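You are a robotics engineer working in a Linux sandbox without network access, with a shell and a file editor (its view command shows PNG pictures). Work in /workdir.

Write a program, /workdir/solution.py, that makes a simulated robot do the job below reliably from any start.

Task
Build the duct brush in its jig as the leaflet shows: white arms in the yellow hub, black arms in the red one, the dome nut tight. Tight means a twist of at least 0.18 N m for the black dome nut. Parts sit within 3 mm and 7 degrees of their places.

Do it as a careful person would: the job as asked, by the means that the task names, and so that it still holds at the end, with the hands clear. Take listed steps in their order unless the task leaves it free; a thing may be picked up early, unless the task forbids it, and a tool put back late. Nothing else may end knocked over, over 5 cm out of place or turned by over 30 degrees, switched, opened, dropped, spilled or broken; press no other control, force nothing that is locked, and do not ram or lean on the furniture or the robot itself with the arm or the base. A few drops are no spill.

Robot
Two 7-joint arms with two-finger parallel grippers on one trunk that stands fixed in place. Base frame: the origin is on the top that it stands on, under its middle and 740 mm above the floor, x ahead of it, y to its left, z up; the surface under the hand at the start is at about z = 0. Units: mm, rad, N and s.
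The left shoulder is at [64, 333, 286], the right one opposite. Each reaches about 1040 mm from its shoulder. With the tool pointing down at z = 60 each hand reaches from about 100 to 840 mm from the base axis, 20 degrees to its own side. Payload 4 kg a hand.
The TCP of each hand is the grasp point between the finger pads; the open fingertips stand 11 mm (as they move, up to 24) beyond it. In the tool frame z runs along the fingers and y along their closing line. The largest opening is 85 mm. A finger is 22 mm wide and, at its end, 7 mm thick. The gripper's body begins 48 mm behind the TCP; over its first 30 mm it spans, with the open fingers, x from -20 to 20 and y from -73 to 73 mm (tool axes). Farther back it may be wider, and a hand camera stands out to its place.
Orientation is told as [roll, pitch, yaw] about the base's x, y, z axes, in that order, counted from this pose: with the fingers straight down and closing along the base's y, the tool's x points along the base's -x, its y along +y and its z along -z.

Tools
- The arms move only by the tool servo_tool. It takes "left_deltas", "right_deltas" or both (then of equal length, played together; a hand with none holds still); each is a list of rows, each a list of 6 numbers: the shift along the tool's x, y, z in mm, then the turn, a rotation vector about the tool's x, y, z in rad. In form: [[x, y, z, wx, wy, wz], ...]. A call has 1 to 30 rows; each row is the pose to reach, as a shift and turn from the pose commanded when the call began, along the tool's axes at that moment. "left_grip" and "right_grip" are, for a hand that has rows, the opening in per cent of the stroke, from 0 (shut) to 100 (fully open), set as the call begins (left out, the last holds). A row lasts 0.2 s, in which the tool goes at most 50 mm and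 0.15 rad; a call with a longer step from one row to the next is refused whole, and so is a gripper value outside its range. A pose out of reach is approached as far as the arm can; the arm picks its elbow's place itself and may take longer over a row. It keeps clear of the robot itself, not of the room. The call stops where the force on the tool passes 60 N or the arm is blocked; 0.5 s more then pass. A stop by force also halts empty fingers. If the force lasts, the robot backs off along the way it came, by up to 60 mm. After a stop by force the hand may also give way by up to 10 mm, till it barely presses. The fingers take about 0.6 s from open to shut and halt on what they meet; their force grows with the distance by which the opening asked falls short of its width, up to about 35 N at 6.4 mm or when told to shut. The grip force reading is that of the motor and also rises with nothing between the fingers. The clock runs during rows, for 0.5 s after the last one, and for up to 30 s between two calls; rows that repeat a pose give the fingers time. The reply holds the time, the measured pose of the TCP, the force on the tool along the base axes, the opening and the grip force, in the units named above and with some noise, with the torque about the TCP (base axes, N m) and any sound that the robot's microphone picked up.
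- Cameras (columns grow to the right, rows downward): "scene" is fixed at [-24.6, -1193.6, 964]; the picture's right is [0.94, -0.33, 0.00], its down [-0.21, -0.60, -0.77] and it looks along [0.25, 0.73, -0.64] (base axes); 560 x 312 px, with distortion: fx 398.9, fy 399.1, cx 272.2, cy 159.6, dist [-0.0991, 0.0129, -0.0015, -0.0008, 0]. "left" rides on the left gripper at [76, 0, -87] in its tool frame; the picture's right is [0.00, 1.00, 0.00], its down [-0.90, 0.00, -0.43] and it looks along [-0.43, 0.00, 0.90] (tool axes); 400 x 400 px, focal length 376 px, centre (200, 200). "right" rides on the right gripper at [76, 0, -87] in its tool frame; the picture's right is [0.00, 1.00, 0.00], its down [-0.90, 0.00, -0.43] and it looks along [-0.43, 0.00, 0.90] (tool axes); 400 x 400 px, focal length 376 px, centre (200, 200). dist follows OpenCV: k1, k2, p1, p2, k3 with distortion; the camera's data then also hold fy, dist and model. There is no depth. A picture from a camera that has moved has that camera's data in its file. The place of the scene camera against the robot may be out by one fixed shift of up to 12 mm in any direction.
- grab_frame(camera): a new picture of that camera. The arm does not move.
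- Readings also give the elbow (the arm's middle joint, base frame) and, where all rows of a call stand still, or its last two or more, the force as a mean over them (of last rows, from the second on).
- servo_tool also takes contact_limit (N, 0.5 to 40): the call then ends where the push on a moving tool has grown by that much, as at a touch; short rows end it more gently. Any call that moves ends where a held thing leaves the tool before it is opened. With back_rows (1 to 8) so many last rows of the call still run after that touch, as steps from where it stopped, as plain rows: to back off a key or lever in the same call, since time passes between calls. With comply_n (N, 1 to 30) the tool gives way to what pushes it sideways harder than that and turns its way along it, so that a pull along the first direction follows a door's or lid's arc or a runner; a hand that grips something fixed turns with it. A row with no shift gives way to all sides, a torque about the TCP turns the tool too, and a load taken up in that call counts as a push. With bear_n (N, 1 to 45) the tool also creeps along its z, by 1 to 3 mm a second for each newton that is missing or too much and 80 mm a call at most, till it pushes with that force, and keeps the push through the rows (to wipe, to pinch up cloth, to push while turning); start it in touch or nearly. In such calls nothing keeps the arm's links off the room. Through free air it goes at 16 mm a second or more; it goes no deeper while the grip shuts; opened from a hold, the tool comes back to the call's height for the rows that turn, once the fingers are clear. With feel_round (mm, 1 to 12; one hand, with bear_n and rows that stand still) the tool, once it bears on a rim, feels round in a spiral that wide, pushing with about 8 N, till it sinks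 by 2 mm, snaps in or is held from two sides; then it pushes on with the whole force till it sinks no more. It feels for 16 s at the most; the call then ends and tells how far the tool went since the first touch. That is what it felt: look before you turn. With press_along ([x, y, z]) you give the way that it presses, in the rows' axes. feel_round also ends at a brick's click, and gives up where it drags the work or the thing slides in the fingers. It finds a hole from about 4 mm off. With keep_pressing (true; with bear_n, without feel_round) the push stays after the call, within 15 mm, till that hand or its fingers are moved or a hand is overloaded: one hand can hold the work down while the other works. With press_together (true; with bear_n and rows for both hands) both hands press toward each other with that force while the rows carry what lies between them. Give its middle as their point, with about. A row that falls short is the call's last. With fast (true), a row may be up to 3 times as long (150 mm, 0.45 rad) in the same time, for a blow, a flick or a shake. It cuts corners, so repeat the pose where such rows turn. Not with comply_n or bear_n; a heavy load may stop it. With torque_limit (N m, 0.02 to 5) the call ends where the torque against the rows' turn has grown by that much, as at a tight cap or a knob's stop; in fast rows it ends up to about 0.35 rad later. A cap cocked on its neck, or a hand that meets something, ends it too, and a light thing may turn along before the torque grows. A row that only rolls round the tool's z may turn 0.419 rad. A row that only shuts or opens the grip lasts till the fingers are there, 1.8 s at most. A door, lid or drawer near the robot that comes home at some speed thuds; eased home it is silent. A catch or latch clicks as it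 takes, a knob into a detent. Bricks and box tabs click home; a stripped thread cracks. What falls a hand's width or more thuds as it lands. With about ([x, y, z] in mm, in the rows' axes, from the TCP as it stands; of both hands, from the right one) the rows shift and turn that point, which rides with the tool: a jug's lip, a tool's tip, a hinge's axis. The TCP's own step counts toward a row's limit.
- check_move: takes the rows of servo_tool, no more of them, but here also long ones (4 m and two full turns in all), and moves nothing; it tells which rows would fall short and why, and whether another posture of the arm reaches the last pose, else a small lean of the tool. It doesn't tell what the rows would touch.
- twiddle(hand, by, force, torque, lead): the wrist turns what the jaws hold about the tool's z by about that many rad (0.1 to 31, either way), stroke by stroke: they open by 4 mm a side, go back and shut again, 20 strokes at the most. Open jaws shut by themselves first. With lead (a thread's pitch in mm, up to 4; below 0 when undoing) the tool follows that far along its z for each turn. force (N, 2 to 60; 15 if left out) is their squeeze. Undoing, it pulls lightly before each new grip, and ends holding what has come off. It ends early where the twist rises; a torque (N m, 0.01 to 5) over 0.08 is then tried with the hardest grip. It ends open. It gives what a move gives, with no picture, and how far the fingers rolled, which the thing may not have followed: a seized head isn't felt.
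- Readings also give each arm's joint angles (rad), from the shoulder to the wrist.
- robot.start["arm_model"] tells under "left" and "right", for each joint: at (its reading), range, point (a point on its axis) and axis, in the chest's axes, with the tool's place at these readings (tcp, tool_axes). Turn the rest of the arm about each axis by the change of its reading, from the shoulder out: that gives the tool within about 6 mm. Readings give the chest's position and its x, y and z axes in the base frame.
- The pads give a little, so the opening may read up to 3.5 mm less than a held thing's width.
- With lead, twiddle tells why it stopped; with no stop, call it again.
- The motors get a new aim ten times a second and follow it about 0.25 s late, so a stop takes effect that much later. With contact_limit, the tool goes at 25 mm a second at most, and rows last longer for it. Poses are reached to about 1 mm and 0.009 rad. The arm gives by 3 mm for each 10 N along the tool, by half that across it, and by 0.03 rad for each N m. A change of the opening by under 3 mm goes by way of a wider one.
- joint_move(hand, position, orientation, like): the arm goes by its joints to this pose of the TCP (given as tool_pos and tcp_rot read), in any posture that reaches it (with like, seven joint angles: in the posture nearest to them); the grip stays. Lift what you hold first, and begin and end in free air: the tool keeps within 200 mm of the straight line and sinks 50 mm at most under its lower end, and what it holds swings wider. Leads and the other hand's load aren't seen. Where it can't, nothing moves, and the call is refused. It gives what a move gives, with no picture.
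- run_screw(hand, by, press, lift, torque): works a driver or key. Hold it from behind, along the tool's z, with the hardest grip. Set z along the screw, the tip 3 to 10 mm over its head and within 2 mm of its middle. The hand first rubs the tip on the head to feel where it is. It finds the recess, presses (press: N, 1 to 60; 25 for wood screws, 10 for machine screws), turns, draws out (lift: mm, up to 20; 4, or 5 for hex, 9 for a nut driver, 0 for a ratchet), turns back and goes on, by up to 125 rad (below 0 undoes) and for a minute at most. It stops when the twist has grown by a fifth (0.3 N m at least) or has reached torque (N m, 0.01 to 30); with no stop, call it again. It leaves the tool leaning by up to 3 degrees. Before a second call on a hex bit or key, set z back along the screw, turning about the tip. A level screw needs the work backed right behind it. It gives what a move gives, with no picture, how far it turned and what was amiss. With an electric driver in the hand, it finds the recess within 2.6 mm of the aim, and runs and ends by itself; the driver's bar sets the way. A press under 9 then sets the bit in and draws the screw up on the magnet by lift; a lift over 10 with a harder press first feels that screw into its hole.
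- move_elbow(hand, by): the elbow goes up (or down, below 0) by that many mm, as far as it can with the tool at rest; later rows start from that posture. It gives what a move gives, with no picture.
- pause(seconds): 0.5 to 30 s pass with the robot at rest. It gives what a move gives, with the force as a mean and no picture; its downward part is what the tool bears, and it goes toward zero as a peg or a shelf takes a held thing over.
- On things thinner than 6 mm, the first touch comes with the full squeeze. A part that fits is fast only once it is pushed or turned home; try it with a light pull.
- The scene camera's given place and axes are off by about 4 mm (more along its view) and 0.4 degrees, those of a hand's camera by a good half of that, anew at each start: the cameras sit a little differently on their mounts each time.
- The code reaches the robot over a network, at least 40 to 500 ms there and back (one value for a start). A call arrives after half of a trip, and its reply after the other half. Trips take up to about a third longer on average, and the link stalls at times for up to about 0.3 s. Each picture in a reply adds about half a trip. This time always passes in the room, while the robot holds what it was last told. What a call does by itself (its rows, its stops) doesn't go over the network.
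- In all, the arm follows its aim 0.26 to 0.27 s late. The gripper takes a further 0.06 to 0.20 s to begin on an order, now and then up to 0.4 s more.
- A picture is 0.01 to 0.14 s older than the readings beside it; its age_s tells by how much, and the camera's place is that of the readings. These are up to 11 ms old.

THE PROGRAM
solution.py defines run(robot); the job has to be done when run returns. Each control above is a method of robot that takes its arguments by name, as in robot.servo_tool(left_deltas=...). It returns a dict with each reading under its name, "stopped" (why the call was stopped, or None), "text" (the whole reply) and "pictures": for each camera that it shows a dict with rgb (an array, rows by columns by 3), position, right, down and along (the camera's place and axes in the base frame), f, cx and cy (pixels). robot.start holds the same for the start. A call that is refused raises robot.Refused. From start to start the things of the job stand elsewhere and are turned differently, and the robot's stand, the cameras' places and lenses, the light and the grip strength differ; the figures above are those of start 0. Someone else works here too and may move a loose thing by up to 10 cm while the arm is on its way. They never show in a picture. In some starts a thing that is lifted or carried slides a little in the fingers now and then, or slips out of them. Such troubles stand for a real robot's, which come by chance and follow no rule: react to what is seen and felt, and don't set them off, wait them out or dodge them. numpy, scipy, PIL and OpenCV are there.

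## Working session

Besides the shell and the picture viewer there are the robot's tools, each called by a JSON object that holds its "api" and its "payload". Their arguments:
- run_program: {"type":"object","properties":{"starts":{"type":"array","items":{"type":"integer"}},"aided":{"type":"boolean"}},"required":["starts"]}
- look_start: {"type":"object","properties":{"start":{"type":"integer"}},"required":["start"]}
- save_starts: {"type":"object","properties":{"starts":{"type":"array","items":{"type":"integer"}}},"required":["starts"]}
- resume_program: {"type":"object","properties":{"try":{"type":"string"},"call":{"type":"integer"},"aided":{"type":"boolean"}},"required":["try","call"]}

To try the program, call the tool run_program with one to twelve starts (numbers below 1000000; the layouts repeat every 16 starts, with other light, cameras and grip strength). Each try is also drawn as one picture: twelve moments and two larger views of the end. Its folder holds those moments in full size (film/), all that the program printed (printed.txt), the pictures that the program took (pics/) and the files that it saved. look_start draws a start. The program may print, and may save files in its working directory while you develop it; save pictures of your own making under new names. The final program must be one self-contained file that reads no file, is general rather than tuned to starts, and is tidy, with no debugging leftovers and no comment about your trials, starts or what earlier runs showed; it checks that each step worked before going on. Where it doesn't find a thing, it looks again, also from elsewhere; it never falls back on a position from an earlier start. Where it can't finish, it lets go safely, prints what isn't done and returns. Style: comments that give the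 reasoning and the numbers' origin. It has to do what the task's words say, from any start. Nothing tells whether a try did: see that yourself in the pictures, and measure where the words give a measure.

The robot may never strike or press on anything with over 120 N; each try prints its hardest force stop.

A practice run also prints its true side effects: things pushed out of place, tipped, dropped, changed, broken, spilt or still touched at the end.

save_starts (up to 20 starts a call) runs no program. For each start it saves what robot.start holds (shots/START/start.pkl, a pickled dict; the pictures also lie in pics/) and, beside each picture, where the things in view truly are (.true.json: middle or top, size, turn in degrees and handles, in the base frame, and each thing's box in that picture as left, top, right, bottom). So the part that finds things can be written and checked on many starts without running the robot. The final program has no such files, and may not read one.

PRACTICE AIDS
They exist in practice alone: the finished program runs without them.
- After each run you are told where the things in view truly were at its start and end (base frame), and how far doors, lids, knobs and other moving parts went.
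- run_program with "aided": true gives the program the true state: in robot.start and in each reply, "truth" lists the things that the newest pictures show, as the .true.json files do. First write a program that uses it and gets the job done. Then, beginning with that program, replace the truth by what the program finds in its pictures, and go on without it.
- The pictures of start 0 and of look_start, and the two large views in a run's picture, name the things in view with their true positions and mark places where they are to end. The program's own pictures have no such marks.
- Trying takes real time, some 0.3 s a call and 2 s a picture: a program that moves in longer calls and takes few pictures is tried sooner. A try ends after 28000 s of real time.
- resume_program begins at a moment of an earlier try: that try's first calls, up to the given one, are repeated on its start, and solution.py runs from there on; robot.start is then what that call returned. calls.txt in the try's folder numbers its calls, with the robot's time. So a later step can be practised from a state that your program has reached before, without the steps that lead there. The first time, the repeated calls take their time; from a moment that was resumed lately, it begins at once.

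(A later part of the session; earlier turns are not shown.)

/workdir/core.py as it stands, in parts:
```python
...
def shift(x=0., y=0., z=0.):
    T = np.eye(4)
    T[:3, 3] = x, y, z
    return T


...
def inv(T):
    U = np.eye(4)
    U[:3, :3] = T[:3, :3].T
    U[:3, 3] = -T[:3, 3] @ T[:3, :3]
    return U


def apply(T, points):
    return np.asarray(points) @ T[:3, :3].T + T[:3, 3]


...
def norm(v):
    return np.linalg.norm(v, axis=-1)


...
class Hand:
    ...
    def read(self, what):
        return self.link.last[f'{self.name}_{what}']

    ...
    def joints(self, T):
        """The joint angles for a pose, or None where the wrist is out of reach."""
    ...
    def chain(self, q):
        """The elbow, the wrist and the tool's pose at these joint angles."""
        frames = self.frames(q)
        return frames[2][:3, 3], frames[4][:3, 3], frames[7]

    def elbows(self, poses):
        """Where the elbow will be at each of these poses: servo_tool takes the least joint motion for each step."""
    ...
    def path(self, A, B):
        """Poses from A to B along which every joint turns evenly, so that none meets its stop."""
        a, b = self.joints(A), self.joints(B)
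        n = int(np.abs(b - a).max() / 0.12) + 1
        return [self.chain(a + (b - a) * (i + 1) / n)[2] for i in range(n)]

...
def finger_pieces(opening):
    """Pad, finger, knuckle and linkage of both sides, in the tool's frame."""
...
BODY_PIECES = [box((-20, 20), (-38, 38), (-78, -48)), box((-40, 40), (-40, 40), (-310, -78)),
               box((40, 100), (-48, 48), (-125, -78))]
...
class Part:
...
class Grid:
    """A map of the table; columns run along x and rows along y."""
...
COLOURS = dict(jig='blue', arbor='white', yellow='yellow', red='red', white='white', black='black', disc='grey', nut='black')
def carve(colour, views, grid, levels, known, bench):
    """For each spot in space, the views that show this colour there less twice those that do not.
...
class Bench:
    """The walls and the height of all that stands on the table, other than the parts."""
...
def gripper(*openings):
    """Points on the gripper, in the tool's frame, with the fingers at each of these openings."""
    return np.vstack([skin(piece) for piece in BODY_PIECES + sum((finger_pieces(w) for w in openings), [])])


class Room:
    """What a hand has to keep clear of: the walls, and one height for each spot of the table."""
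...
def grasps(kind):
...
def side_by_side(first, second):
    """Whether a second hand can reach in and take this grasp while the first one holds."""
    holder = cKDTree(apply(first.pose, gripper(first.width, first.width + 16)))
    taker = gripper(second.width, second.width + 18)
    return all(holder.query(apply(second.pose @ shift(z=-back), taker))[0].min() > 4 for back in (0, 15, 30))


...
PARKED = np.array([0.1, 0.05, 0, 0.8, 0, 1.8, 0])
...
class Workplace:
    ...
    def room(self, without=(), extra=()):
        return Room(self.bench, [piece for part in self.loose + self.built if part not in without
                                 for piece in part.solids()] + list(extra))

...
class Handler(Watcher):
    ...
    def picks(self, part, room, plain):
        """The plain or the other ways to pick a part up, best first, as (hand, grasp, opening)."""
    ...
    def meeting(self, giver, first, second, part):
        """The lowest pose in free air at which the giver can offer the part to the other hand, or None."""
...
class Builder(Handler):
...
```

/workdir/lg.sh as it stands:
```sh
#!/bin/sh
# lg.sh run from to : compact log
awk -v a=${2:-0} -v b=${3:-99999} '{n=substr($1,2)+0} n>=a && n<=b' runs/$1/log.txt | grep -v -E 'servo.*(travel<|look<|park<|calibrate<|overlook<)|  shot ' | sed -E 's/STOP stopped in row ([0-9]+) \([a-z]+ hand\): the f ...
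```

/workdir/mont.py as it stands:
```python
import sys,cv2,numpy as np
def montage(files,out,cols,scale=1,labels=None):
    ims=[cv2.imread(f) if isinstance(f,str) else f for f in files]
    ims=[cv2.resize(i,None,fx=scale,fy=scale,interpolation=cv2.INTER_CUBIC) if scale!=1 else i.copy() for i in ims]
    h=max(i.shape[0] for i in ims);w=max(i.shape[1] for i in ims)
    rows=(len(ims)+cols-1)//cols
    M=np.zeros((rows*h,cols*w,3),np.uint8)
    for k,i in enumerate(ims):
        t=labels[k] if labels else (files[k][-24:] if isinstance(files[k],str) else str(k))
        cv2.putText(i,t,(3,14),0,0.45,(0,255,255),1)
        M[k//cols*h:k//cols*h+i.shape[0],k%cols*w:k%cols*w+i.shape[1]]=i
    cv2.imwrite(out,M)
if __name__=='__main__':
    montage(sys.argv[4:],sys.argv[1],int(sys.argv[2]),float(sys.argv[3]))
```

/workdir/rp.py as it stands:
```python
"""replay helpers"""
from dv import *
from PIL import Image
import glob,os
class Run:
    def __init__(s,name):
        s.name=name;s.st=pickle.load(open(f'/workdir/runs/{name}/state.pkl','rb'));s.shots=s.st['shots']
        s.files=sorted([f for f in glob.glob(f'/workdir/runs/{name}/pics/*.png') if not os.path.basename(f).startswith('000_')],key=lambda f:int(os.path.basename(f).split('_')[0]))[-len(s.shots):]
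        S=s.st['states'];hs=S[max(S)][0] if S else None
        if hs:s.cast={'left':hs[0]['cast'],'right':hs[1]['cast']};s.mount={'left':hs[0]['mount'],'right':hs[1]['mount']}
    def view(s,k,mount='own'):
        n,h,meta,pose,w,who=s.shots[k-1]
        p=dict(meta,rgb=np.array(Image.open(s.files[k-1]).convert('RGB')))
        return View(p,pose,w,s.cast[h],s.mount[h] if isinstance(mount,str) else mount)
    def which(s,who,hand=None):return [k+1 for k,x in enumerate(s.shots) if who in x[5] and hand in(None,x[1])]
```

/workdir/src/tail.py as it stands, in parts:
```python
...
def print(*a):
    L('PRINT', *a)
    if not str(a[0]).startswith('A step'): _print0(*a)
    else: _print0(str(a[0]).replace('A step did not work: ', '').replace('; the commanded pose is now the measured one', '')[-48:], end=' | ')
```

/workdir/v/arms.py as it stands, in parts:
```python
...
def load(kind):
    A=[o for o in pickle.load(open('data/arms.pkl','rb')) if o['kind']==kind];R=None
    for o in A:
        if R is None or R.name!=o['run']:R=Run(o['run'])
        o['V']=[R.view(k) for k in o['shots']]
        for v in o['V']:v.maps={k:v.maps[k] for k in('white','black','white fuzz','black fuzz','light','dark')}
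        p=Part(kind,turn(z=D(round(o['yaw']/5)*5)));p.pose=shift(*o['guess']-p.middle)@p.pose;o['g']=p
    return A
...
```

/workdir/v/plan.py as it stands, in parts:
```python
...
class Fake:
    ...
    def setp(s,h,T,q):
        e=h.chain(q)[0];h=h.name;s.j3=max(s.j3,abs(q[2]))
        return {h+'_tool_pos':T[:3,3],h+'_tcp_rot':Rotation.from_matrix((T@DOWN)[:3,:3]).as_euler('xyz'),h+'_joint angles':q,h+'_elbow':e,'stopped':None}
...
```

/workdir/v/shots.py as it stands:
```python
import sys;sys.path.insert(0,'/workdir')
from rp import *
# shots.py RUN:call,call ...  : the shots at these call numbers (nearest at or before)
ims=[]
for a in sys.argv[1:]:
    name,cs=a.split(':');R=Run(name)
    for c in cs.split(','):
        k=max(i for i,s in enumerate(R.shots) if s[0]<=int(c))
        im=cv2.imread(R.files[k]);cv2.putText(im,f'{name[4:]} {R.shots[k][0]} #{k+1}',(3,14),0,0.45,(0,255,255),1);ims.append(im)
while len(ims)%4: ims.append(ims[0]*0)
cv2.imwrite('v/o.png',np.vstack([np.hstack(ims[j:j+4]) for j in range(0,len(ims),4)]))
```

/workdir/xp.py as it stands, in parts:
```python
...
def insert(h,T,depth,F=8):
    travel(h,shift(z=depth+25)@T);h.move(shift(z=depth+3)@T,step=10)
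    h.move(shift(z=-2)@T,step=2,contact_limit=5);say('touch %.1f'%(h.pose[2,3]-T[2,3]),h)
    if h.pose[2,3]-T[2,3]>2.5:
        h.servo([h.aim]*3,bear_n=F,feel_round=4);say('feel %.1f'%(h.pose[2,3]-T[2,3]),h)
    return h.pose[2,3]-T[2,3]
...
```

View /workdir/v/o.png

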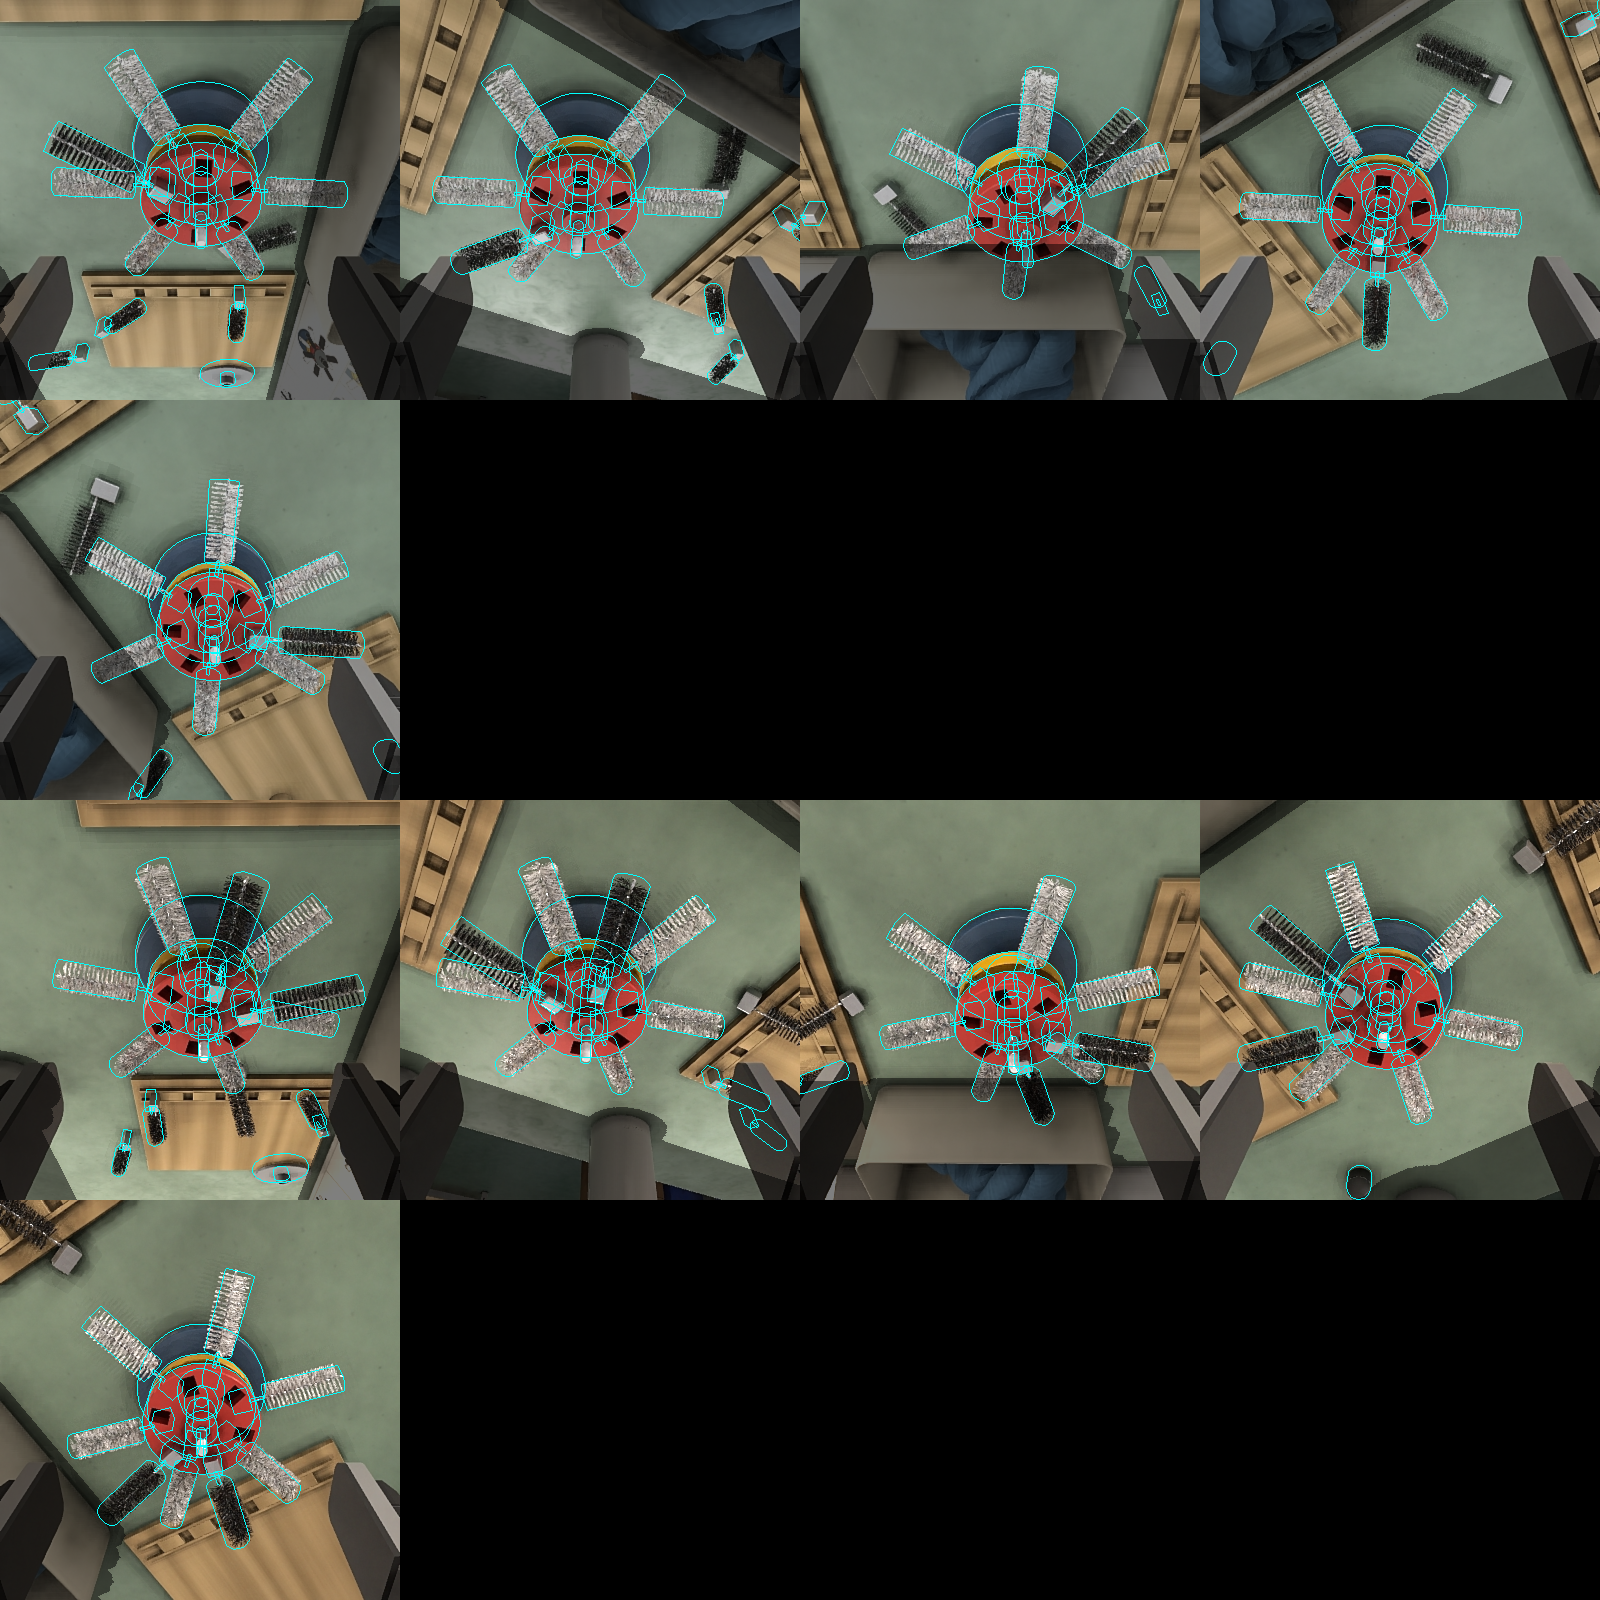

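```bash
cd /workdir && cat v/hunts.py; cat > v/dbg.py <<'E'
import sys;sys.path.insert(0,'/workdir')
from rp import *
for a in sys.argv[1:]:
    name,i=a.split(':');i=int(i)
    R=Run(name);H=pickle.load(open(f'runs/{name}/hunts.pkl','rb'))
    n,kind,shots,around,known,pose,truth=H[i]
    b=Bench([np.array([64,333,286.]),np.array([64,-333,286.])]);b.__dict__.update(R.st['bench'])
    views=[R.view(k) for k in shots]
    print([R.shots[k-1][5] for k in shots])
    grid, levels = Grid(around[:2] - 190, around[:2] + 190, 3.), np.arange(0., 160, 3)
    votes = carve(COLOURS[kind], views, grid, levels, [Part(*k) for k in known], b).clip(-2, 3)
    g=ndimage.gaussian_filter(votes, 1); print(g.max(), (g>0.8).sum(), np.unravel_index(g.argmax(),g.shape))
    ims=[cv2.resize(np.uint8((votes[z]+2)*51),None,fx=3,fy=3,interpolation=0) for z in (3,5,7)]+[np.uint8(views[3].maps['black']*255)[:381,:381]]
    cv2.imwrite(f'v/o{i}.png',np.hstack(ims))
E
python v/dbg.py 023_start47:2 023_start45:4; python -c "
import cv2,numpy as np
cv2.imwrite('v/o.png',np.vstack([cv2.imread('v/o2.png'),cv2.imread('v/o4.png')]))"
```

```text
import sys;sys.path.insert(0,'/workdir')
from rp import *
import core
last={}
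_mc=ndimage.map_coordinates
class ND:
    def __getattr__(s,n): return getattr(ndimage,n)
    def map_coordinates(s,*a,**k):
        r=_mc(*a,**k);last['s']=r.mean(1).max();return r
core.ndimage=ND()
for name in sys.argv[1:]:
    if not os.path.exists(f'runs/{name}/hunts.pkl'): continue
    R=Run(name);H=pickle.load(open(f'runs/{name}/hunts.pkl','rb'))
    b=Bench([np.array([64,333,286.]),np.array([64,-333,286.])]);b.__dict__.update(R.st['bench'])
    for i,(n,kind,shots,around,known,pose,truth) in enumerate(H):
        if not b.grid.at(b.open,around) or not shots: continue
        views=[R.view(k) for k in shots];last['s']=-9;t0=time.time()
        r=core.spot_astray(kind,views,around,[Part(*k) for k in known],b)
        T=[t for t in truth[:40] if 'centre' in t and kindof(t['name'])==kind and all(norm(Part(*k).middle-t['centre'])>12 for k in known if k[0]==kind)]
        t=min(T,key=lambda t:norm(np.array(t['centre'])-(r.middle if r else around)),default=None)
        print(name,i,n,len(views),'around',around[:2].round(),'score %.2f'%last['s'],desc(r) if r else None,'| true',t and (t['centre'],t.get('yaw'),t.get('tilt')),'%.1fs'%(time.time()-t0),flush=True)
['hunt<locate<rescue', 'hunt<locate<rescue', 'hunt<locate<rescue', 'hunt<locate<rescue', 'hunt<locate<rescue']
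2.8714683 695 (np.int64(3), np.int64(29), np.int64(86))
['hunt<locate<rescue', 'hunt<locate<rescue', 'hunt<locate<rescue', 'hunt<locate<rescue', 'hunt<locate<rescue']
2.9866636 249 (np.int64(9), np.int64(0), np.int64(80))
```

View /workdir/v/o.png

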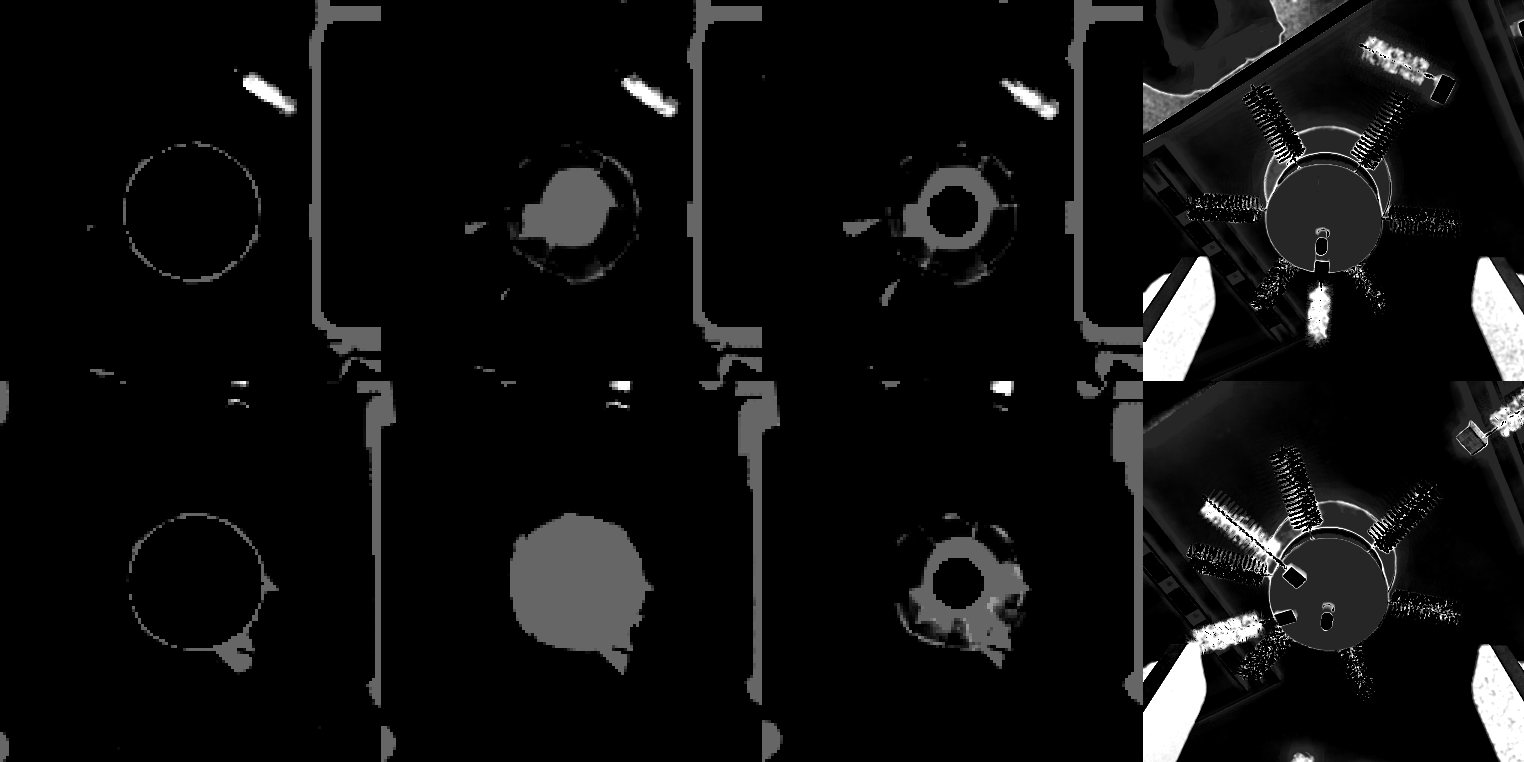

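```bash
cd /workdir && python v/hunts.py 023_start47 023_start52 023_start46 2>&1 | grep -v -E "disc|red" | cut -c1-220
```

```text
023_start47 0 262 5 around [ 382. -112.] score 2.96 white [359.81 -40.24  45.27] yaw -173.4 lean 90.4 sup 0.86 | true ([360.0, -40.0, 48.0], 154.0, 90) 2.6s
023_start47 2 560 5 around [ 383. -143.] score 0.76 None | true ([449.0, -244.0, 16.0], 38.0, 90) 0.6s
023_start47 3 895 5 around [ 382. -142.] score 1.05 black [ 342.52 -232.58   17.75] yaw -144.2 lean 29.8 sup 0.55 | true ([342.0, -234.0, 15.0], -148.0, 0) 4.1s
023_start52 1 824 5 around [ 372. -179.] score 0.67 None | true ([356.0, -274.0, 16.0], 134.0, 90) 0.4s
023_start52 2 1177 7 around [ 394. -141.] score 0.27 None | true ([397.0, -378.0, 25.0], 161.0, 90) 0.5s
023_start46 0 576 7 around [380. 199.] score 0.21 None | true ([215.0, 170.0, 19.0], 149.0, 168) 0.4s
023_start46 1 768 7 around [412. 127.] score 1.11 black [433.35 -32.5   29.99] yaw -78.9 lean 85.2 sup 0.76 | true ([436.0, -34.0, 29.0], -76.0, 90) 4.5s
```

```bash
cd /workdir && cat v/plan.py; cat dv.py; ls runs/023_start45
```

```text
import sys; sys.path.insert(0,'/workdir')
from dv import *
import core,traceback
W=pickle.load(open('data/worlds.pkl','rb'))
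class Fake:
    class Refused(Exception):pass
    def __init__(s,i): s.start=pickle.load(open(f'shots/{i}/start.pkl','rb'));s.rows=0;s.calls=0
    def setp(s,h,T,q):
        e=h.chain(q)[0];h=h.name;s.j3=max(s.j3,abs(q[2]))
        return {h+'_tool_pos':T[:3,3],h+'_tcp_rot':Rotation.from_matrix((T@DOWN)[:3,:3]).as_euler('xyz'),h+'_joint angles':q,h+'_elbow':e,'stopped':None}
    j3=0;wall=999;swings=0;lim=9
    def follow(s,h,poses):
        q=np.array(h.read('joint angles'))
        for T in poses:
          for _ in range(2):
            *frames,tool=h.frames(q)
            axes=[f[:3,:3]@a for f,a in zip(frames,h.axes)]
            J=np.array([[*np.cross(a,tool[:3,3]-f[:3,3]),*a] for f,a in zip(frames,axes)])
            q=q+np.linalg.pinv(J.T)@np.r_[T[:3,3]-tool[:3,3],rotvec(T@inv(tool))]
          e=h.chain(q)[0];w=W[s.b.i][3];s.wall=min(s.wall,w[2]-e[1],e[1]-w[1])
          if s.b.bench.table is not None:s.lim=min(s.lim,(q-h.range[:,0]).min(),(h.range[:,1]-q).min())
        return q
    def servo_tool(s,**k):
        h=[h for h in s.b.hands if h.name+'_deltas' in k][0];r=k[h.name+'_deltas'];s.rows+=len(r);s.calls+=1
        P=[h.aim@shift(*x[:3])@turn(*x[3:]) for x in r];o=s.setp(h,P[-1],s.follow(h,P))
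        if h.name+'_grip' in k:o[h.name+'_gripper_width']=max(k[h.name+'_grip']*.85,s.w)
        return o
    def check_move(s,**k):s.calls+=.3;return dict(text='')
    def joint_move(s,hand,position,orientation,like):
        T=shift(*position);T[:3,:3]=Rotation.from_euler('xyz',orientation).as_matrix();s.swings+=1;return s.setp([h for h in s.b.hands if h.name==hand][0],T@DOWN,np.array(like))
def fakefit(part,*a,**k):
    p=Part(part.kind,part.pose);p.support=1;return p
core.fit=fakefit;core.measure=fakefit
class B(Builder):
    def snap(s,h):
        class V:tool=h.pose;pose=h.pose@turn(y=-.447)
        return V
    def first_survey(s):
        for hand in s.hands[::-1]:
            for y,(x,slant) in product((110,330),((230,.3),(520,0.))):s.travel(hand,aiming((x,hand.side*y,0),480/np.cos(slant),PI,slant),OPEN)
        b=s.bench;b.height,b.table,b.open,b.walls,P=W[s.i];P=[Part(*p) for p in P]
        s.built=[p for p in P if p.kind=='jig'];s.loose=[p for p in P if p.kind!='jig']
        b.search=lambda views,wanted,loose,built,around:[Part(s.cur.kind,s.cur.pose)]
    def locate(s,p,l):s.cur=p;Builder.locate(s,p,l)
    def find_work(s,h):s.look_at_work(h);log.append('JIG->%s'%s.built[0].middle[:2].round())
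    def close_on(s,h,T,p,g):
        s.link.robot.w=g.width;Builder.close_on(h,T,p,g)
        log.append(h.name[0].upper()+p.kind[:3]+('' if g.cost==0 else '*%.1f'%g.cost))
    def put_down(s,h):
        p=h.part;Builder.put_down(s,h);p.pose=shift(z=10)@p.pose;log.append('>aside%s'%p.middle[:2].round())
    def seat(s,h,T):h.move(T)
    def tighten(s,h):return True
    def persist(s,step,*a):return step(*a)
for i in map(int,sys.argv[1:]) if sys.argv[1:] else range(16):
    log=[];r=Fake(i);r.w=0;b=B(r);b.i=i;r.b=b;t=time.process_time()
    try:b.build()
    except Trouble as e:
        p=b.cur;print('  cur',desc(p),p.pose[:3,3],'walls',b.bench.walls,[(h.name,h.aim[:3,3]) for h in b.hands]);rooms=b.room([p])
        for pl in(True,False):print('  picks',[(h.name,round(g.cost,1),o) for h,g,o in b.picks(p,rooms,pl)][:8])
        for h,room in [(h,rooms) for h in b.hands]:
          R=[]
          for g in grasps(p.kind):
            T=p.pose@g.pose
            if T[2,2]<-.6 and h.slack(T)>0:
                P=apply(T,gripper(g.width,g.width+9));d=P[:,2]-room.grid.at(room.tops(2),P);R.append((round(d.min(),1),round(h.slack(T),2),g.plain,round(np.degrees(np.arccos(-T[2,2]))),P[d.argmin()].round().tolist()))
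          print('  ',h.name,*sorted(R)[::-1][:4],sep='\n      ')
        log.append('FAIL %s'%e+str([l.name for l in traceback.extract_tb(e.__traceback__)]))
    print(i,'cpu %.0f sim %.0f wall %.0f j3 %.1f swings %d lim %.2f'%(time.process_time()-t,r.rows*.2+r.calls*.9,r.wall,r.j3,r.swings,r.lim),' '.join(log).replace('. ',',').replace('.]',']'),flush=True)
import sys,pickle,time; sys.path.insert(0,'/workdir')
from core import *
from mont import montage
np.set_printoptions(precision=2,suppress=True,linewidth=200)
D=np.radians
def toolpose(rd,h):
    T=shift(*rd[h+'_tool_pos']);T[:3,:3]=Rotation.from_euler('xyz',rd[h+'_tcp_rot']).as_matrix();return T@DOWN
def survey(i):
    L,S,T=pickle.load(open(f'/workdir/data/survey{i}.pkl','rb'))
    cast={h:colour_cast([s[1] for s in S if s[0]==h]) for h in('left','right')}
    return [View(c,toolpose(rd,h),rd[h+'_gripper_width'],cast[h],shift()) for h,c,rd in S],T,cast
def mountT(m): return shift(*m[:3])@turn(*m[3:]/100)
def close(i,name):
    cast=survey(i)[2];M=pickle.load(open('/workdir/data/mounts.pkl','rb'))[i]
    return [View(c,toolpose(rd,h),rd[h+'_gripper_width'],cast[h],mountT(M[h])) for h,n,c,rd in pickle.load(open(f'/workdir/data/close{i}.pkl','rb'))[1] if n==name]
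def kindof(n): return [k for k in('jig','arbor','yellow','red','white','nut','disc','black') if k in n.replace('cover','')][0]
def show(im): return np.uint8(np.clip(im,0,1)*255).swapaxes(0,1)[::-1,::-1].copy()
def draw(part,views,lines=None,covers=(),size=400):
    out=[]
    for v in views:
        im=np.uint8(np.clip(v.rgb[...,::-1]*130,0,255));pts=[trace(v,part.pose,o,covers)[1] for o in (lines or outlines(part))];u=np.vstack(pts)
        c=(u.max(0)+u.min(0))/2 if len(u) else np.array([200,200]);r=max(50,np.ptp(u,axis=0).max()/2+15) if len(u) else 200;k=size/2/r
        im=cv2.warpAffine(im,np.array([[k,0,size/2-k*c[0]],[0,k,size/2-k*c[1]]]),(size,size),flags=cv2.INTER_CUBIC)
        for a in u:cv2.circle(im,tuple(np.round((a-c)*k+size/2).astype(int).tolist()),1,(255,0,255),-1)
        out.append(im)
    return out
def desc(p): return f"{p.kind} {p.middle} yaw {np.degrees(heading(p.pose)):.1f} lean {np.degrees(lean(p.pose)):.1f} sup {getattr(p,'support',0):.2f}"
calls.txt
film
film.png
hunts.pkl
log.txt
pics
printed.txt
solution.py
state.pkl
```

```bash
cd /workdir && cat > v/elb.py <<'E'
import sys;sys.path.insert(0,'/workdir');sys.argv=sys.argv[:1]+['99']
src=open('v/plan.py').read().split("def fakefit")[0];exec(src)
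from rp import Run
R=Run('023_start45');st=R.st
r=Fake(13);r.start=dict(st['start']);r.w=31.5
b=Builder(r);b.i=13;r.b=b;b.bench.__dict__.update(st['bench'])
k=max(n for n in st['states'] if n<1243);hs,d,loose,built=st['states'][k]
b.built=[Part(*p) for p in built][:8];b.loose=[]
L,Rr=b.hands
for h in b.hands:
    T=h.chain(PARKED)[2];b.link.last={**b.link.last,**r.setp(h,T,PARKED)};h.aim=T;h.parked=True
H=pickle.load(open('runs/023_start45/hunts.pkl','rb'));nut=Part('nut',[h for h in H if h[1]=='nut'][0][5])
first=[g for h,g,o in b.picks(nut,Room(b.bench,[]),False) if h is Rr and norm((nut.pose@g.pose)[:3,3]-[224.8,-77,32.5])<4]
print(len(first))
for f in first[:3]:
  for second in grasps('nut'):
    if second.cost == 0 and f.pose[:3, 2] @ second.pose[:3, 2] < 0.4 and side_by_side(f, second) and (pose := b.meeting(Rr, f, second, nut)) is not None:
        T=pose@inv(f.pose)@second.pose@shift(z=-70)
        print('meet',pose[:3,3],'taker',T[:3,3],L.joints(T))
        ex=[apply(pose,p) for p in BODY_PIECES+finger_pieces(31.5)]
        route=b.room(extra=ex).route(L,T,gripper(49),0)
        el=L.elbows(route)
        for P,e in zip(route,el):print(P[:3,3].round(),e.round(),L.joints(P))
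        break
  break
E
python v/elb.py 2>&1 | tail -50
```

```text
2
meet [320.   0. 110.] taker [335.35  77.34 153.48] [ 0.07  0.57  0.    2.2  -1.1   1.03 -2.47]
[465. 294. 641.] [ 85. 332. 706.] [ 0.1   0.05  0.    0.8   0.    1.8  -0.  ]
[465. 294. 641.] [ 85. 332. 706.] [ 0.1   0.05  0.    0.8   0.    1.8  -0.  ]
[474. 279. 614.] [ 92. 331. 706.] [ 0.1   0.07  0.    0.86 -0.05  1.77 -0.12]
[480. 265. 588.] [100. 330. 705.] [ 0.1   0.09  0.    0.92 -0.09  1.74 -0.24]
[484. 251. 562.] [107. 329. 704.] [ 0.1   0.1   0.    0.99 -0.14  1.71 -0.36]
[486. 237. 536.] [115. 328. 703.] [ 0.09  0.12  0.    1.05 -0.19  1.67 -0.48]
[486. 223. 510.] [122. 327. 702.] [ 0.09  0.14  0.    1.11 -0.23  1.64 -0.6 ]
[485. 209. 485.] [129. 326. 701.] [ 0.09  0.16  0.    1.17 -0.28  1.61 -0.72]
[482. 196. 461.] [137. 325. 700.] [ 0.09  0.18  0.    1.23 -0.33  1.58 -0.84]
[477. 184. 438.] [144. 324. 699.] [ 0.09  0.19  0.    1.29 -0.37  1.55 -0.96]
[471. 172. 416.] [151. 323. 697.] [ 0.09  0.21  0.    1.36 -0.42  1.52 -1.08]
[465. 160. 395.] [159. 321. 696.] [ 0.09  0.23  0.    1.42 -0.47  1.49 -1.2 ]
[457. 149. 375.] [166. 319. 694.] [ 0.09  0.25  0.    1.48 -0.51  1.45 -1.32]
[449. 139. 355.] [173. 318. 692.] [ 0.08  0.27  0.    1.54 -0.56  1.42 -1.44]
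[439. 129. 337.] [180. 316. 690.] [ 0.08  0.28  0.    1.6  -0.6   1.39 -1.56]
[430. 120. 320.] [187. 313. 687.] [ 0.08  0.3   0.    1.66 -0.65  1.36 -1.68]
[420. 112. 303.] [194. 311. 685.] [ 0.08  0.32  0.    1.73 -0.7   1.33 -1.8 ]
[409. 104. 287.] [201. 308. 683.] [ 0.08  0.34  0.    1.79 -0.74  1.3  -1.92]
[398.  97. 272.] [208. 306. 680.] [ 0.08  0.35  0.    1.85 -0.79  1.27 -2.04]
[386.  92. 257.] [215. 303. 677.] [ 0.08  0.37  0.    1.91 -0.84  1.24 -2.16]
[374.  87. 243.] [222. 300. 674.] [ 0.07  0.39  0.    1.97 -0.88  1.2  -2.28]
[362.  83. 229.] [229. 296. 671.] [ 0.07  0.41  0.    2.04 -0.93  1.17 -2.4 ]
[349.  79. 216.] [236. 293. 668.] [ 0.07  0.43  0.    2.1  -0.98  1.14 -2.52]
[335.  77. 203.] [242. 289. 664.] [ 0.07  0.44  0.    2.16 -1.02  1.11 -2.64]
[335.  77. 203.] [242. 289. 664.] [ 0.07  0.44  0.    2.16 -1.02  1.11 -2.64]
[335.  77. 203.] [242. 289. 664.] [ 0.07  0.44  0.    2.16 -1.02  1.11 -2.64]
[335.  77. 153.] [290. 282. 637.] [ 0.07  0.57  0.    2.2  -1.1   1.03 -2.47]
```

```bash
cd /workdir && W=200 ./lg.sh 023_start45 1458 1492 | grep -v PRINT; python v/shots.py 023_start45:1460,1463,1466,1476
```

```text
[1460 3309] fit follow<inspect red [ 321. -130.8 89.1] yaw -15.2 lean 0.0 sup 0.96 moved [-0. -0. 0.] | TRUE yaw 105.0 tilt 0 d [ 1. -0.8 -0.9]
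[1460 3309] fit inspect black [ 248.2 -150.4 94.5] yaw -165.1 lean 0.0 sup 1.00 moved [-0.3 -0.4 0.6] | TRUE yaw -165.0 tilt 0 d [ 2.2 -0.4 0.5]
[1460 3309] STEP add ['black'] cpu 232
[1465 3319] search {'black': 1} ['black[642. 79.]0.78']
[1465 3319] measure black [640.9 80.4 14.4] yaw -90.0 lean 0.0 sup 0.80 moved [-1.4 1.1 -0.3] | TRUE yaw -90.0 tilt 0 d [ 0.9 1.4 -0.6]
[1466 3326] servo l 27 [640.5 119.7 84.7] F [0.2 0.9 0.2] w 29.7 {'left_grip': 35.3} drive<reach_for<pick
[1467 3326] fit reach_for<pick black [640.6 80.3 14.4] yaw -90.0 lean 0.0 sup 0.65 moved [-0.2 -0.1 -0. ] | TRUE yaw -90.0 tilt 0 d [ 0.6 1.3 -0.6]
[1467 3326] close_on left black cost 0.0 slack 0.75 tilt 0
[1468 3330] servo l 10 [642.1 119. 48.1] F [0.3 0.3 0.2] w 29.7 {'contact_limit': 5} TOUCH close_on<reach_for<pick
[1469 3331] servo l 3 [641.3 121.5 84.8] F [ 0.2 0.5 -0.4] w 29.7 close_on<reach_for<pick
[1469 3331] TROUBLE the fingers met something 10 mm short of the black arm close_on<reach_for<pick
[1475 3352] search {'black': 1} ['black[641. 78.]0.82']
[1475 3352] measure black [640.7 80.4 14.1] yaw -90.1 lean 0.0 sup 0.81 moved [-0.5 2.6 -0.7] | TRUE yaw -90.0 tilt 0 d [ 0.7 1.4 -0.9]
[1476 3355] servo l 7 [639.1 117.7 82. ] F [0.8 0.4 0. ] w 30.7 {'left_grip': 35.3} drive<reach_for<pick
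[1477 3355] fit reach_for<pick black [640.2 80.2 14.1] yaw -90.4 lean 0.0 sup 0.58 moved [-0.5 -0.1 -0. ] | TRUE yaw -90.0 tilt 0 d [ 0.2 1.2 -0.9]
[1477 3355] close_on left black cost 0.0 slack 0.75 tilt 0
[1478 3358] servo l 9 [640.6 118.8 48.3] F [-0.4 -1. 0.4] w 30.7 {'contact_limit': 5} TOUCH close_on<reach_for<pick
[1479 3359] servo l 3 [638.8 118.2 82. ] F [ 0.5 -0.1 0.2] w 30.7 close_on<reach_for<pick
[1479 3359] TROUBLE the fingers met something 10 mm short of the black arm close_on<reach_for<pick
[1486 3382] search {'black': 1} ['black[641. 79.]0.82']
[1486 3382] measure black [640.9 80. 14.7] yaw -90.2 lean 0.0 sup 0.84 moved [ 0.1 0.8 -0.1] | TRUE yaw -90.0 tilt 0 d [ 0.9 1. -0.3]
[1487 3386] servo l 7 [641.5 120.9 84.6] F [ 0.3 0.5 -0.3] w 30.4 {'left_grip': 35.3} drive<reach_for<pick
[1488 3386] fit reach_for<pick black [640.9 80.2 14.7] yaw -90.2 lean 0.0 sup 0.62 moved [0. 0.2 0. ] | TRUE yaw -90.0 tilt 0 d [ 0.9 1.2 -0.3]
[1488 3386] close_on left black cost 0.0 slack 0.75 tilt 0
[1489 3389] servo l 10 [641.3 117.4 47.6] F [0.7 0.9 0.6] w 30.4 {'contact_limit': 5} TOUCH close_on<reach_for<pick
[1490 3390] servo l 3 [641.2 121. 85.4] F [-0.3 -0.1 -0.2] w 30.4 close_on<reach_for<pick
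[1490 3390] TROUBLE the fingers met something 9 mm short of the black arm close_on<reach_for<pick
```

View /workdir/v/o.png

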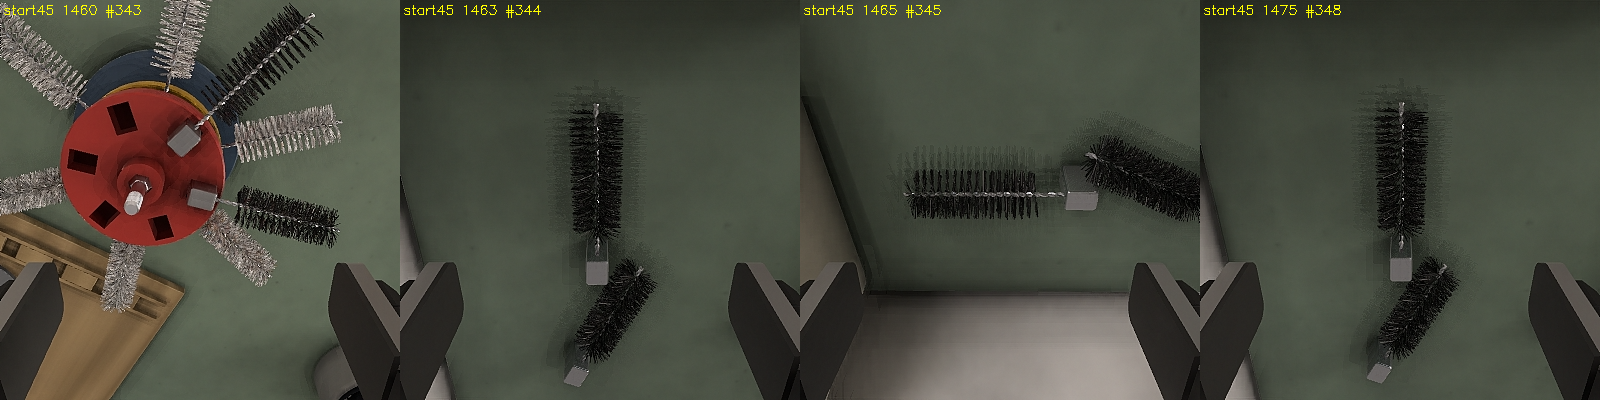

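```bash
cd /workdir && cp -r src v/src_bak5; W=170 ./lg.sh 023_start54 395 560 | grep -E "measure|FORCED|TROUBLE|ASTRAY|STEP|search" | head -24; W=170 ./lg.sh 023_start47 1040 1150 | grep -E "measure|FORCED|TROUBLE|ASTRAY|STEP|search" | head; grep -E "shot .*look<locate" runs/023_start54/log.txt | awk '{n=substr($1,2)+0} n>400 && n<530' | cut -c1-80 | head -20;  grep -E "shot .*look<locate" runs/023_start47/log.txt | awk '{n=substr($1,2)+0} n>1044 && n<1210' | cut -c1-80
```

```text
[397 834] STEP add ['red'] cpu 63
[409 853] search {'red': 1} ['red[ 285. -313.]1.00']
[409 853] measure red [ 284.1 -314.6 23.5] yaw -30.0 lean 0.4 sup 0.93 moved [-0.9 -1.6 0.5] | TRUE yaw -90.0 tilt 0 d [ 0.1 -1.6 0.5]
[419 874] FORCED DROP red 9 [273.6 71.4 192.2] [ 3.1 -102.5]
[419 874] TROUBLE the red hub has slipped out of the fingers still_held
[443 925] ASTRAY red 6 views [272.9 73.3 14. ] red [329.5 -77.7 26.2] yaw 68.4 lean 0.3 sup 0.27 | NEAR [330.0, -79.0, 14.0] yaw 179.0 tilt 180
[461 990] ASTRAY red 6 views [329.5 -77.7 26.2] red [329.4 -77.8 26.1] yaw -32.7 lean 0.3 sup 0.25 | NEAR [330.0, -79.0, 14.0] yaw 179.0 tilt 180
[461 990] TROUBLE the red hub is not where it was locate<rescue
[491 1070] search all ['disc[ 420. -322.]1.00', 'red[328. -80.]0.95', 'nut[388. 502.]0.91', 'black[ 389. -164.]0.76', 'black[ 170. -342.]0.74', 'black[ 298. -181.]0.74', 
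[504 1104] search {'red': 1} ['red[330. -80.]1.00']
[504 1104] measure red [329.9 -80.3 26.3] yaw -22.5 lean 1.0 sup 0.20 moved [-0.1 -0.8 12.3] | TRUE yaw 179.0 tilt 180 d [-0.1 -1.3 12.3]
[510 1121] measure red [329.7 -80.3 26.4] yaw -27.1 lean 0.9 sup 0.21 moved [-0.3 -0.8 12.4] | TRUE yaw 179.0 tilt 180 d [-0.3 -1.3 12.4]
[514 1131] search {'red': 1} ['red[330. -79.]1.00']
[514 1131] measure red [329.8 -80.3 26.4] yaw -1.9 lean 0.9 sup 0.20 moved [-0.7 -1.3 12.4] | TRUE yaw 179.0 tilt 180 d [-0.2 -1.3 12.4]
[520 1143] measure red [329.7 -80.2 26.2] yaw 22.1 lean 1.0 sup 0.23 moved [-0.8 -1.2 12.2] | TRUE yaw 179.0 tilt 180 d [-0.3 -1.2 12.2]
[524 1152] search {'red': 1} ['red[331. -78.]0.99']
[524 1152] measure red [329.9 -80.3 26.5] yaw -0.2 lean 0.9 sup 0.20 moved [-1.1 -1.8 12.5] | TRUE yaw 179.0 tilt 180 d [-0.1 -1.3 12.5]
[530 1164] measure red [329.9 -80.2 26.3] yaw 18.1 lean 1.0 sup 0.22 moved [-1.1 -1.7 12.3] | TRUE yaw 179.0 tilt 180 d [-0.1 -1.2 12.3]
[534 1173] search {'red': 1} ['red[332. -80.]1.00']
[534 1173] measure red [329.9 -80.4 26.5] yaw 6.7 lean 0.8 sup 0.20 moved [-1.6 -0.9 12.5] | TRUE yaw 179.0 tilt 180 d [-0.1 -1.4 12.5]
[540 1186] measure red [329.8 -80.3 26.2] yaw 23.8 lean 0.9 sup 0.22 moved [-1.7 -0.8 12.2] | TRUE yaw 179.0 tilt 180 d [-0.2 -1.3 12.2]
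[556 1224] ASTRAY red 5 views [328. -80. 23.] red [329.6 -80.1 26.2] yaw 34.6 lean 0.5 sup 0.24 | NEAR [330.0, -79.0, 14.0] yaw 179.0 tilt 180
[556 1224] TROUBLE the red hub is not where it was locate
[1044 2763] FORCED DROP disc 16 [ 355.5 -156.5 180.9] [ 21.8 -134.1]
[1044 2763] TROUBLE the cover disc has slipped out of the fingers still_held
[1064 2824] ASTRAY disc 6 views [ 355.1 -156.9 8.5] disc [ 388.8 -297.2 8.9] yaw 35.7 lean 179.1 sup 0.43
[1083 2872] ASTRAY disc 7 views [ 388.8 -297.2 8.9] disc [ 389.1 -295.1 21.7] yaw 179.8 lean 2.1 sup 0.36
[1083 2872] TROUBLE no hand can get at the cover disc rescue
[1090 2900] search {'disc': 1} ['disc[ 389. -298.]1.00']
[1090 2900] measure disc [ 389.7 -295.5 21.8] yaw -0.0 lean 1.9 sup 0.25 moved [ 0.4 2.7 13.3] 
[1096 2924] measure disc [ 389.2 -295.5 21.9] yaw 0.0 lean 1.8 sup 0.27 moved [-0. 2.7 13.4] 
[1100 2934] search {'disc': 1} ['disc[ 390. -299.]1.00']
[1100 2934] measure disc [ 389.3 -295.7 22.1] yaw 0.0 lean 2.1 sup 0.26 moved [-0.4 3.5 13.6] 
[406 848]    shot 99 left [ 284.5 -318.4  106.7] age 0.032 look<locate<fetch
[409 853]    shot 100 left [ 280.9 -312.6  108.1] age 0.05 look<locate<fetch
[425 888]    shot 102 right [272.3 132.4 154.5] age 0.042 look<locate<rescue
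[502 1100]    shot 129 left [325.3 -84.6 106.5] age 0.031 look<locate<fetch
[504 1104]    shot 130 left [ 341.8 -102.9  103.5] age 0.052 look<locate<fetch
[507 1112]    shot 131 left [323.2 -77.1 107.8] age 0.053 look<locate<fetch
[510 1121]    shot 132 left [334.5 -80.6 106.7] age 0.052 look<locate<fetch
[512 1127]    shot 133 left [326.7 -85.7  98.7] age 0.04 look<locate<fetch
[514 1131]    shot 134 left [ 344.2 -102.1   93.9] age 0.02 look<locate<fetch
[517 1138]    shot 135 left [238.1 -79.5 135.6] age 0.035 look<locate<fetch
[520 1143]    shot 136 left [382.4 -49.8 154. ] age 0.043 look<locate<fetch
[522 1148]    shot 137 left [328.2 -85.1 100.2] age 0.024 look<locate<fetch
[524 1152]    shot 138 left [ 343.6 -101.5   93. ] age 0.021 look<locate<fetch
[527 1160]    shot 139 left [239.5 -78.4 135. ] age 0.043 look<locate<fetch
[1088 2895]    shot 273 right [ 412.1 -311.2   89.5] age 0.092 look<locate<rescu
[1090 2900]    shot 274 right [ 389.  -323.9   89.2] age 0.1 look<locate<rescue
[1093 2913]    shot 275 right [ 388.7 -290.5   92.7] age 0.089 look<locate<rescu
[1096 2924]    shot 276 right [ 337.9 -326.6  148.9] age 0.102 look<locate<rescu
[1098 2929]    shot 277 right [ 402.7 -321.8   88.5] age 0.107 look<locate<rescu
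[1100 2934]    shot 278 right [ 375.8 -321.8   89. ] age 0.084 look<locate<rescu
[1103 2948]    shot 279 right [ 388.9 -291.8   92.8] age 0.101 look<locate<rescu
[1105 2954]    shot 280 right [ 448.2 -297.8  148.4] age 0.084 look<locate<rescu
[1107 2959]    shot 281 right [ 403.1 -322.7   89.2] age 0.107 look<locate<rescu
[1109 2964]    shot 282 right [ 376.3 -323.    88.5] age 0.088 look<locate<rescu
[1112 2978]    shot 283 right [ 389.5 -293.2   92.3] age 0.108 look<locate<rescu
[1114 2983]    shot 284 right [ 448.4 -299.   148.8] age 0.094 look<locate<rescu
[1116 2988]    shot 285 right [ 404.1 -321.8   89. ] age 0.098 look<locate<rescu
[1118 2993]    shot 286 right [ 376.7 -322.    88.4] age 0.078 look<locate<rescu
[1121 3007]    shot 287 right [ 390.2 -292.1   92.8] age 0.082 look<locate<rescu
[1123 3012]    shot 288 right [ 448.5 -298.2  149.2] age 0.089 look<locate<rescu
[1176 3143]    shot 310 right [ 391.7 -323.5   90.1] age 0.079 look<locate<fetch
[1178 3148]    shot 311 right [ 415.1 -308.7   89. ] age 0.103 look<locate<fetch
[1180 3154]    shot 312 right [ 392.6 -289.4   92.8] age 0.107 look<locate<fetch
[1183 3164]    shot 313 right [ 341.  -325.5  148.3] age 0.086 look<locate<fetch
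[1185 3170]    shot 314 right [ 406.  -322.    88.7] age 0.078 look<locate<fetch
[1187 3175]    shot 315 right [ 378.4 -322.1   88.6] age 0.085 look<locate<fetch
[1190 3189]    shot 316 right [ 393.3 -291.7   92.7] age 0.098 look<locate<fetch
[1192 3195]    shot 317 right [ 450.8 -298.4  149. ] age 0.101 look<locate<fetch
[1194 3200]    shot 318 right [ 404.9 -323.6   88.6] age 0.104 look<locate<fetch
[1196 3205]    shot 319 right [ 378.  -322.9   88.9] age 0.091 look<locate<fetch
[1199 3219]    shot 320 right [ 392.3 -293.4   91.7] age 0.108 look<locate<fetch
[1201 3224]    shot 321 right [ 449.  -299.1  149.5] age 0.093 look<locate<fetch
[1203 3230]    shot 322 right [ 403.1 -322.4   89.1] age 0.083 look<locate<fetch
[1205 3235]    shot 323 right [ 377.5 -322.2   88.8] age 0.11 look<locate<fetch
[1208 3249]    shot 324 right [ 389.9 -292.6   92. ] age 0.107 look<locate<fetch
```

```bash
cd /workdir && python v/shots.py 023_start54:502,507,517,520 023_start47:1088,1093,1096,1105
```

```text
(no output)
```

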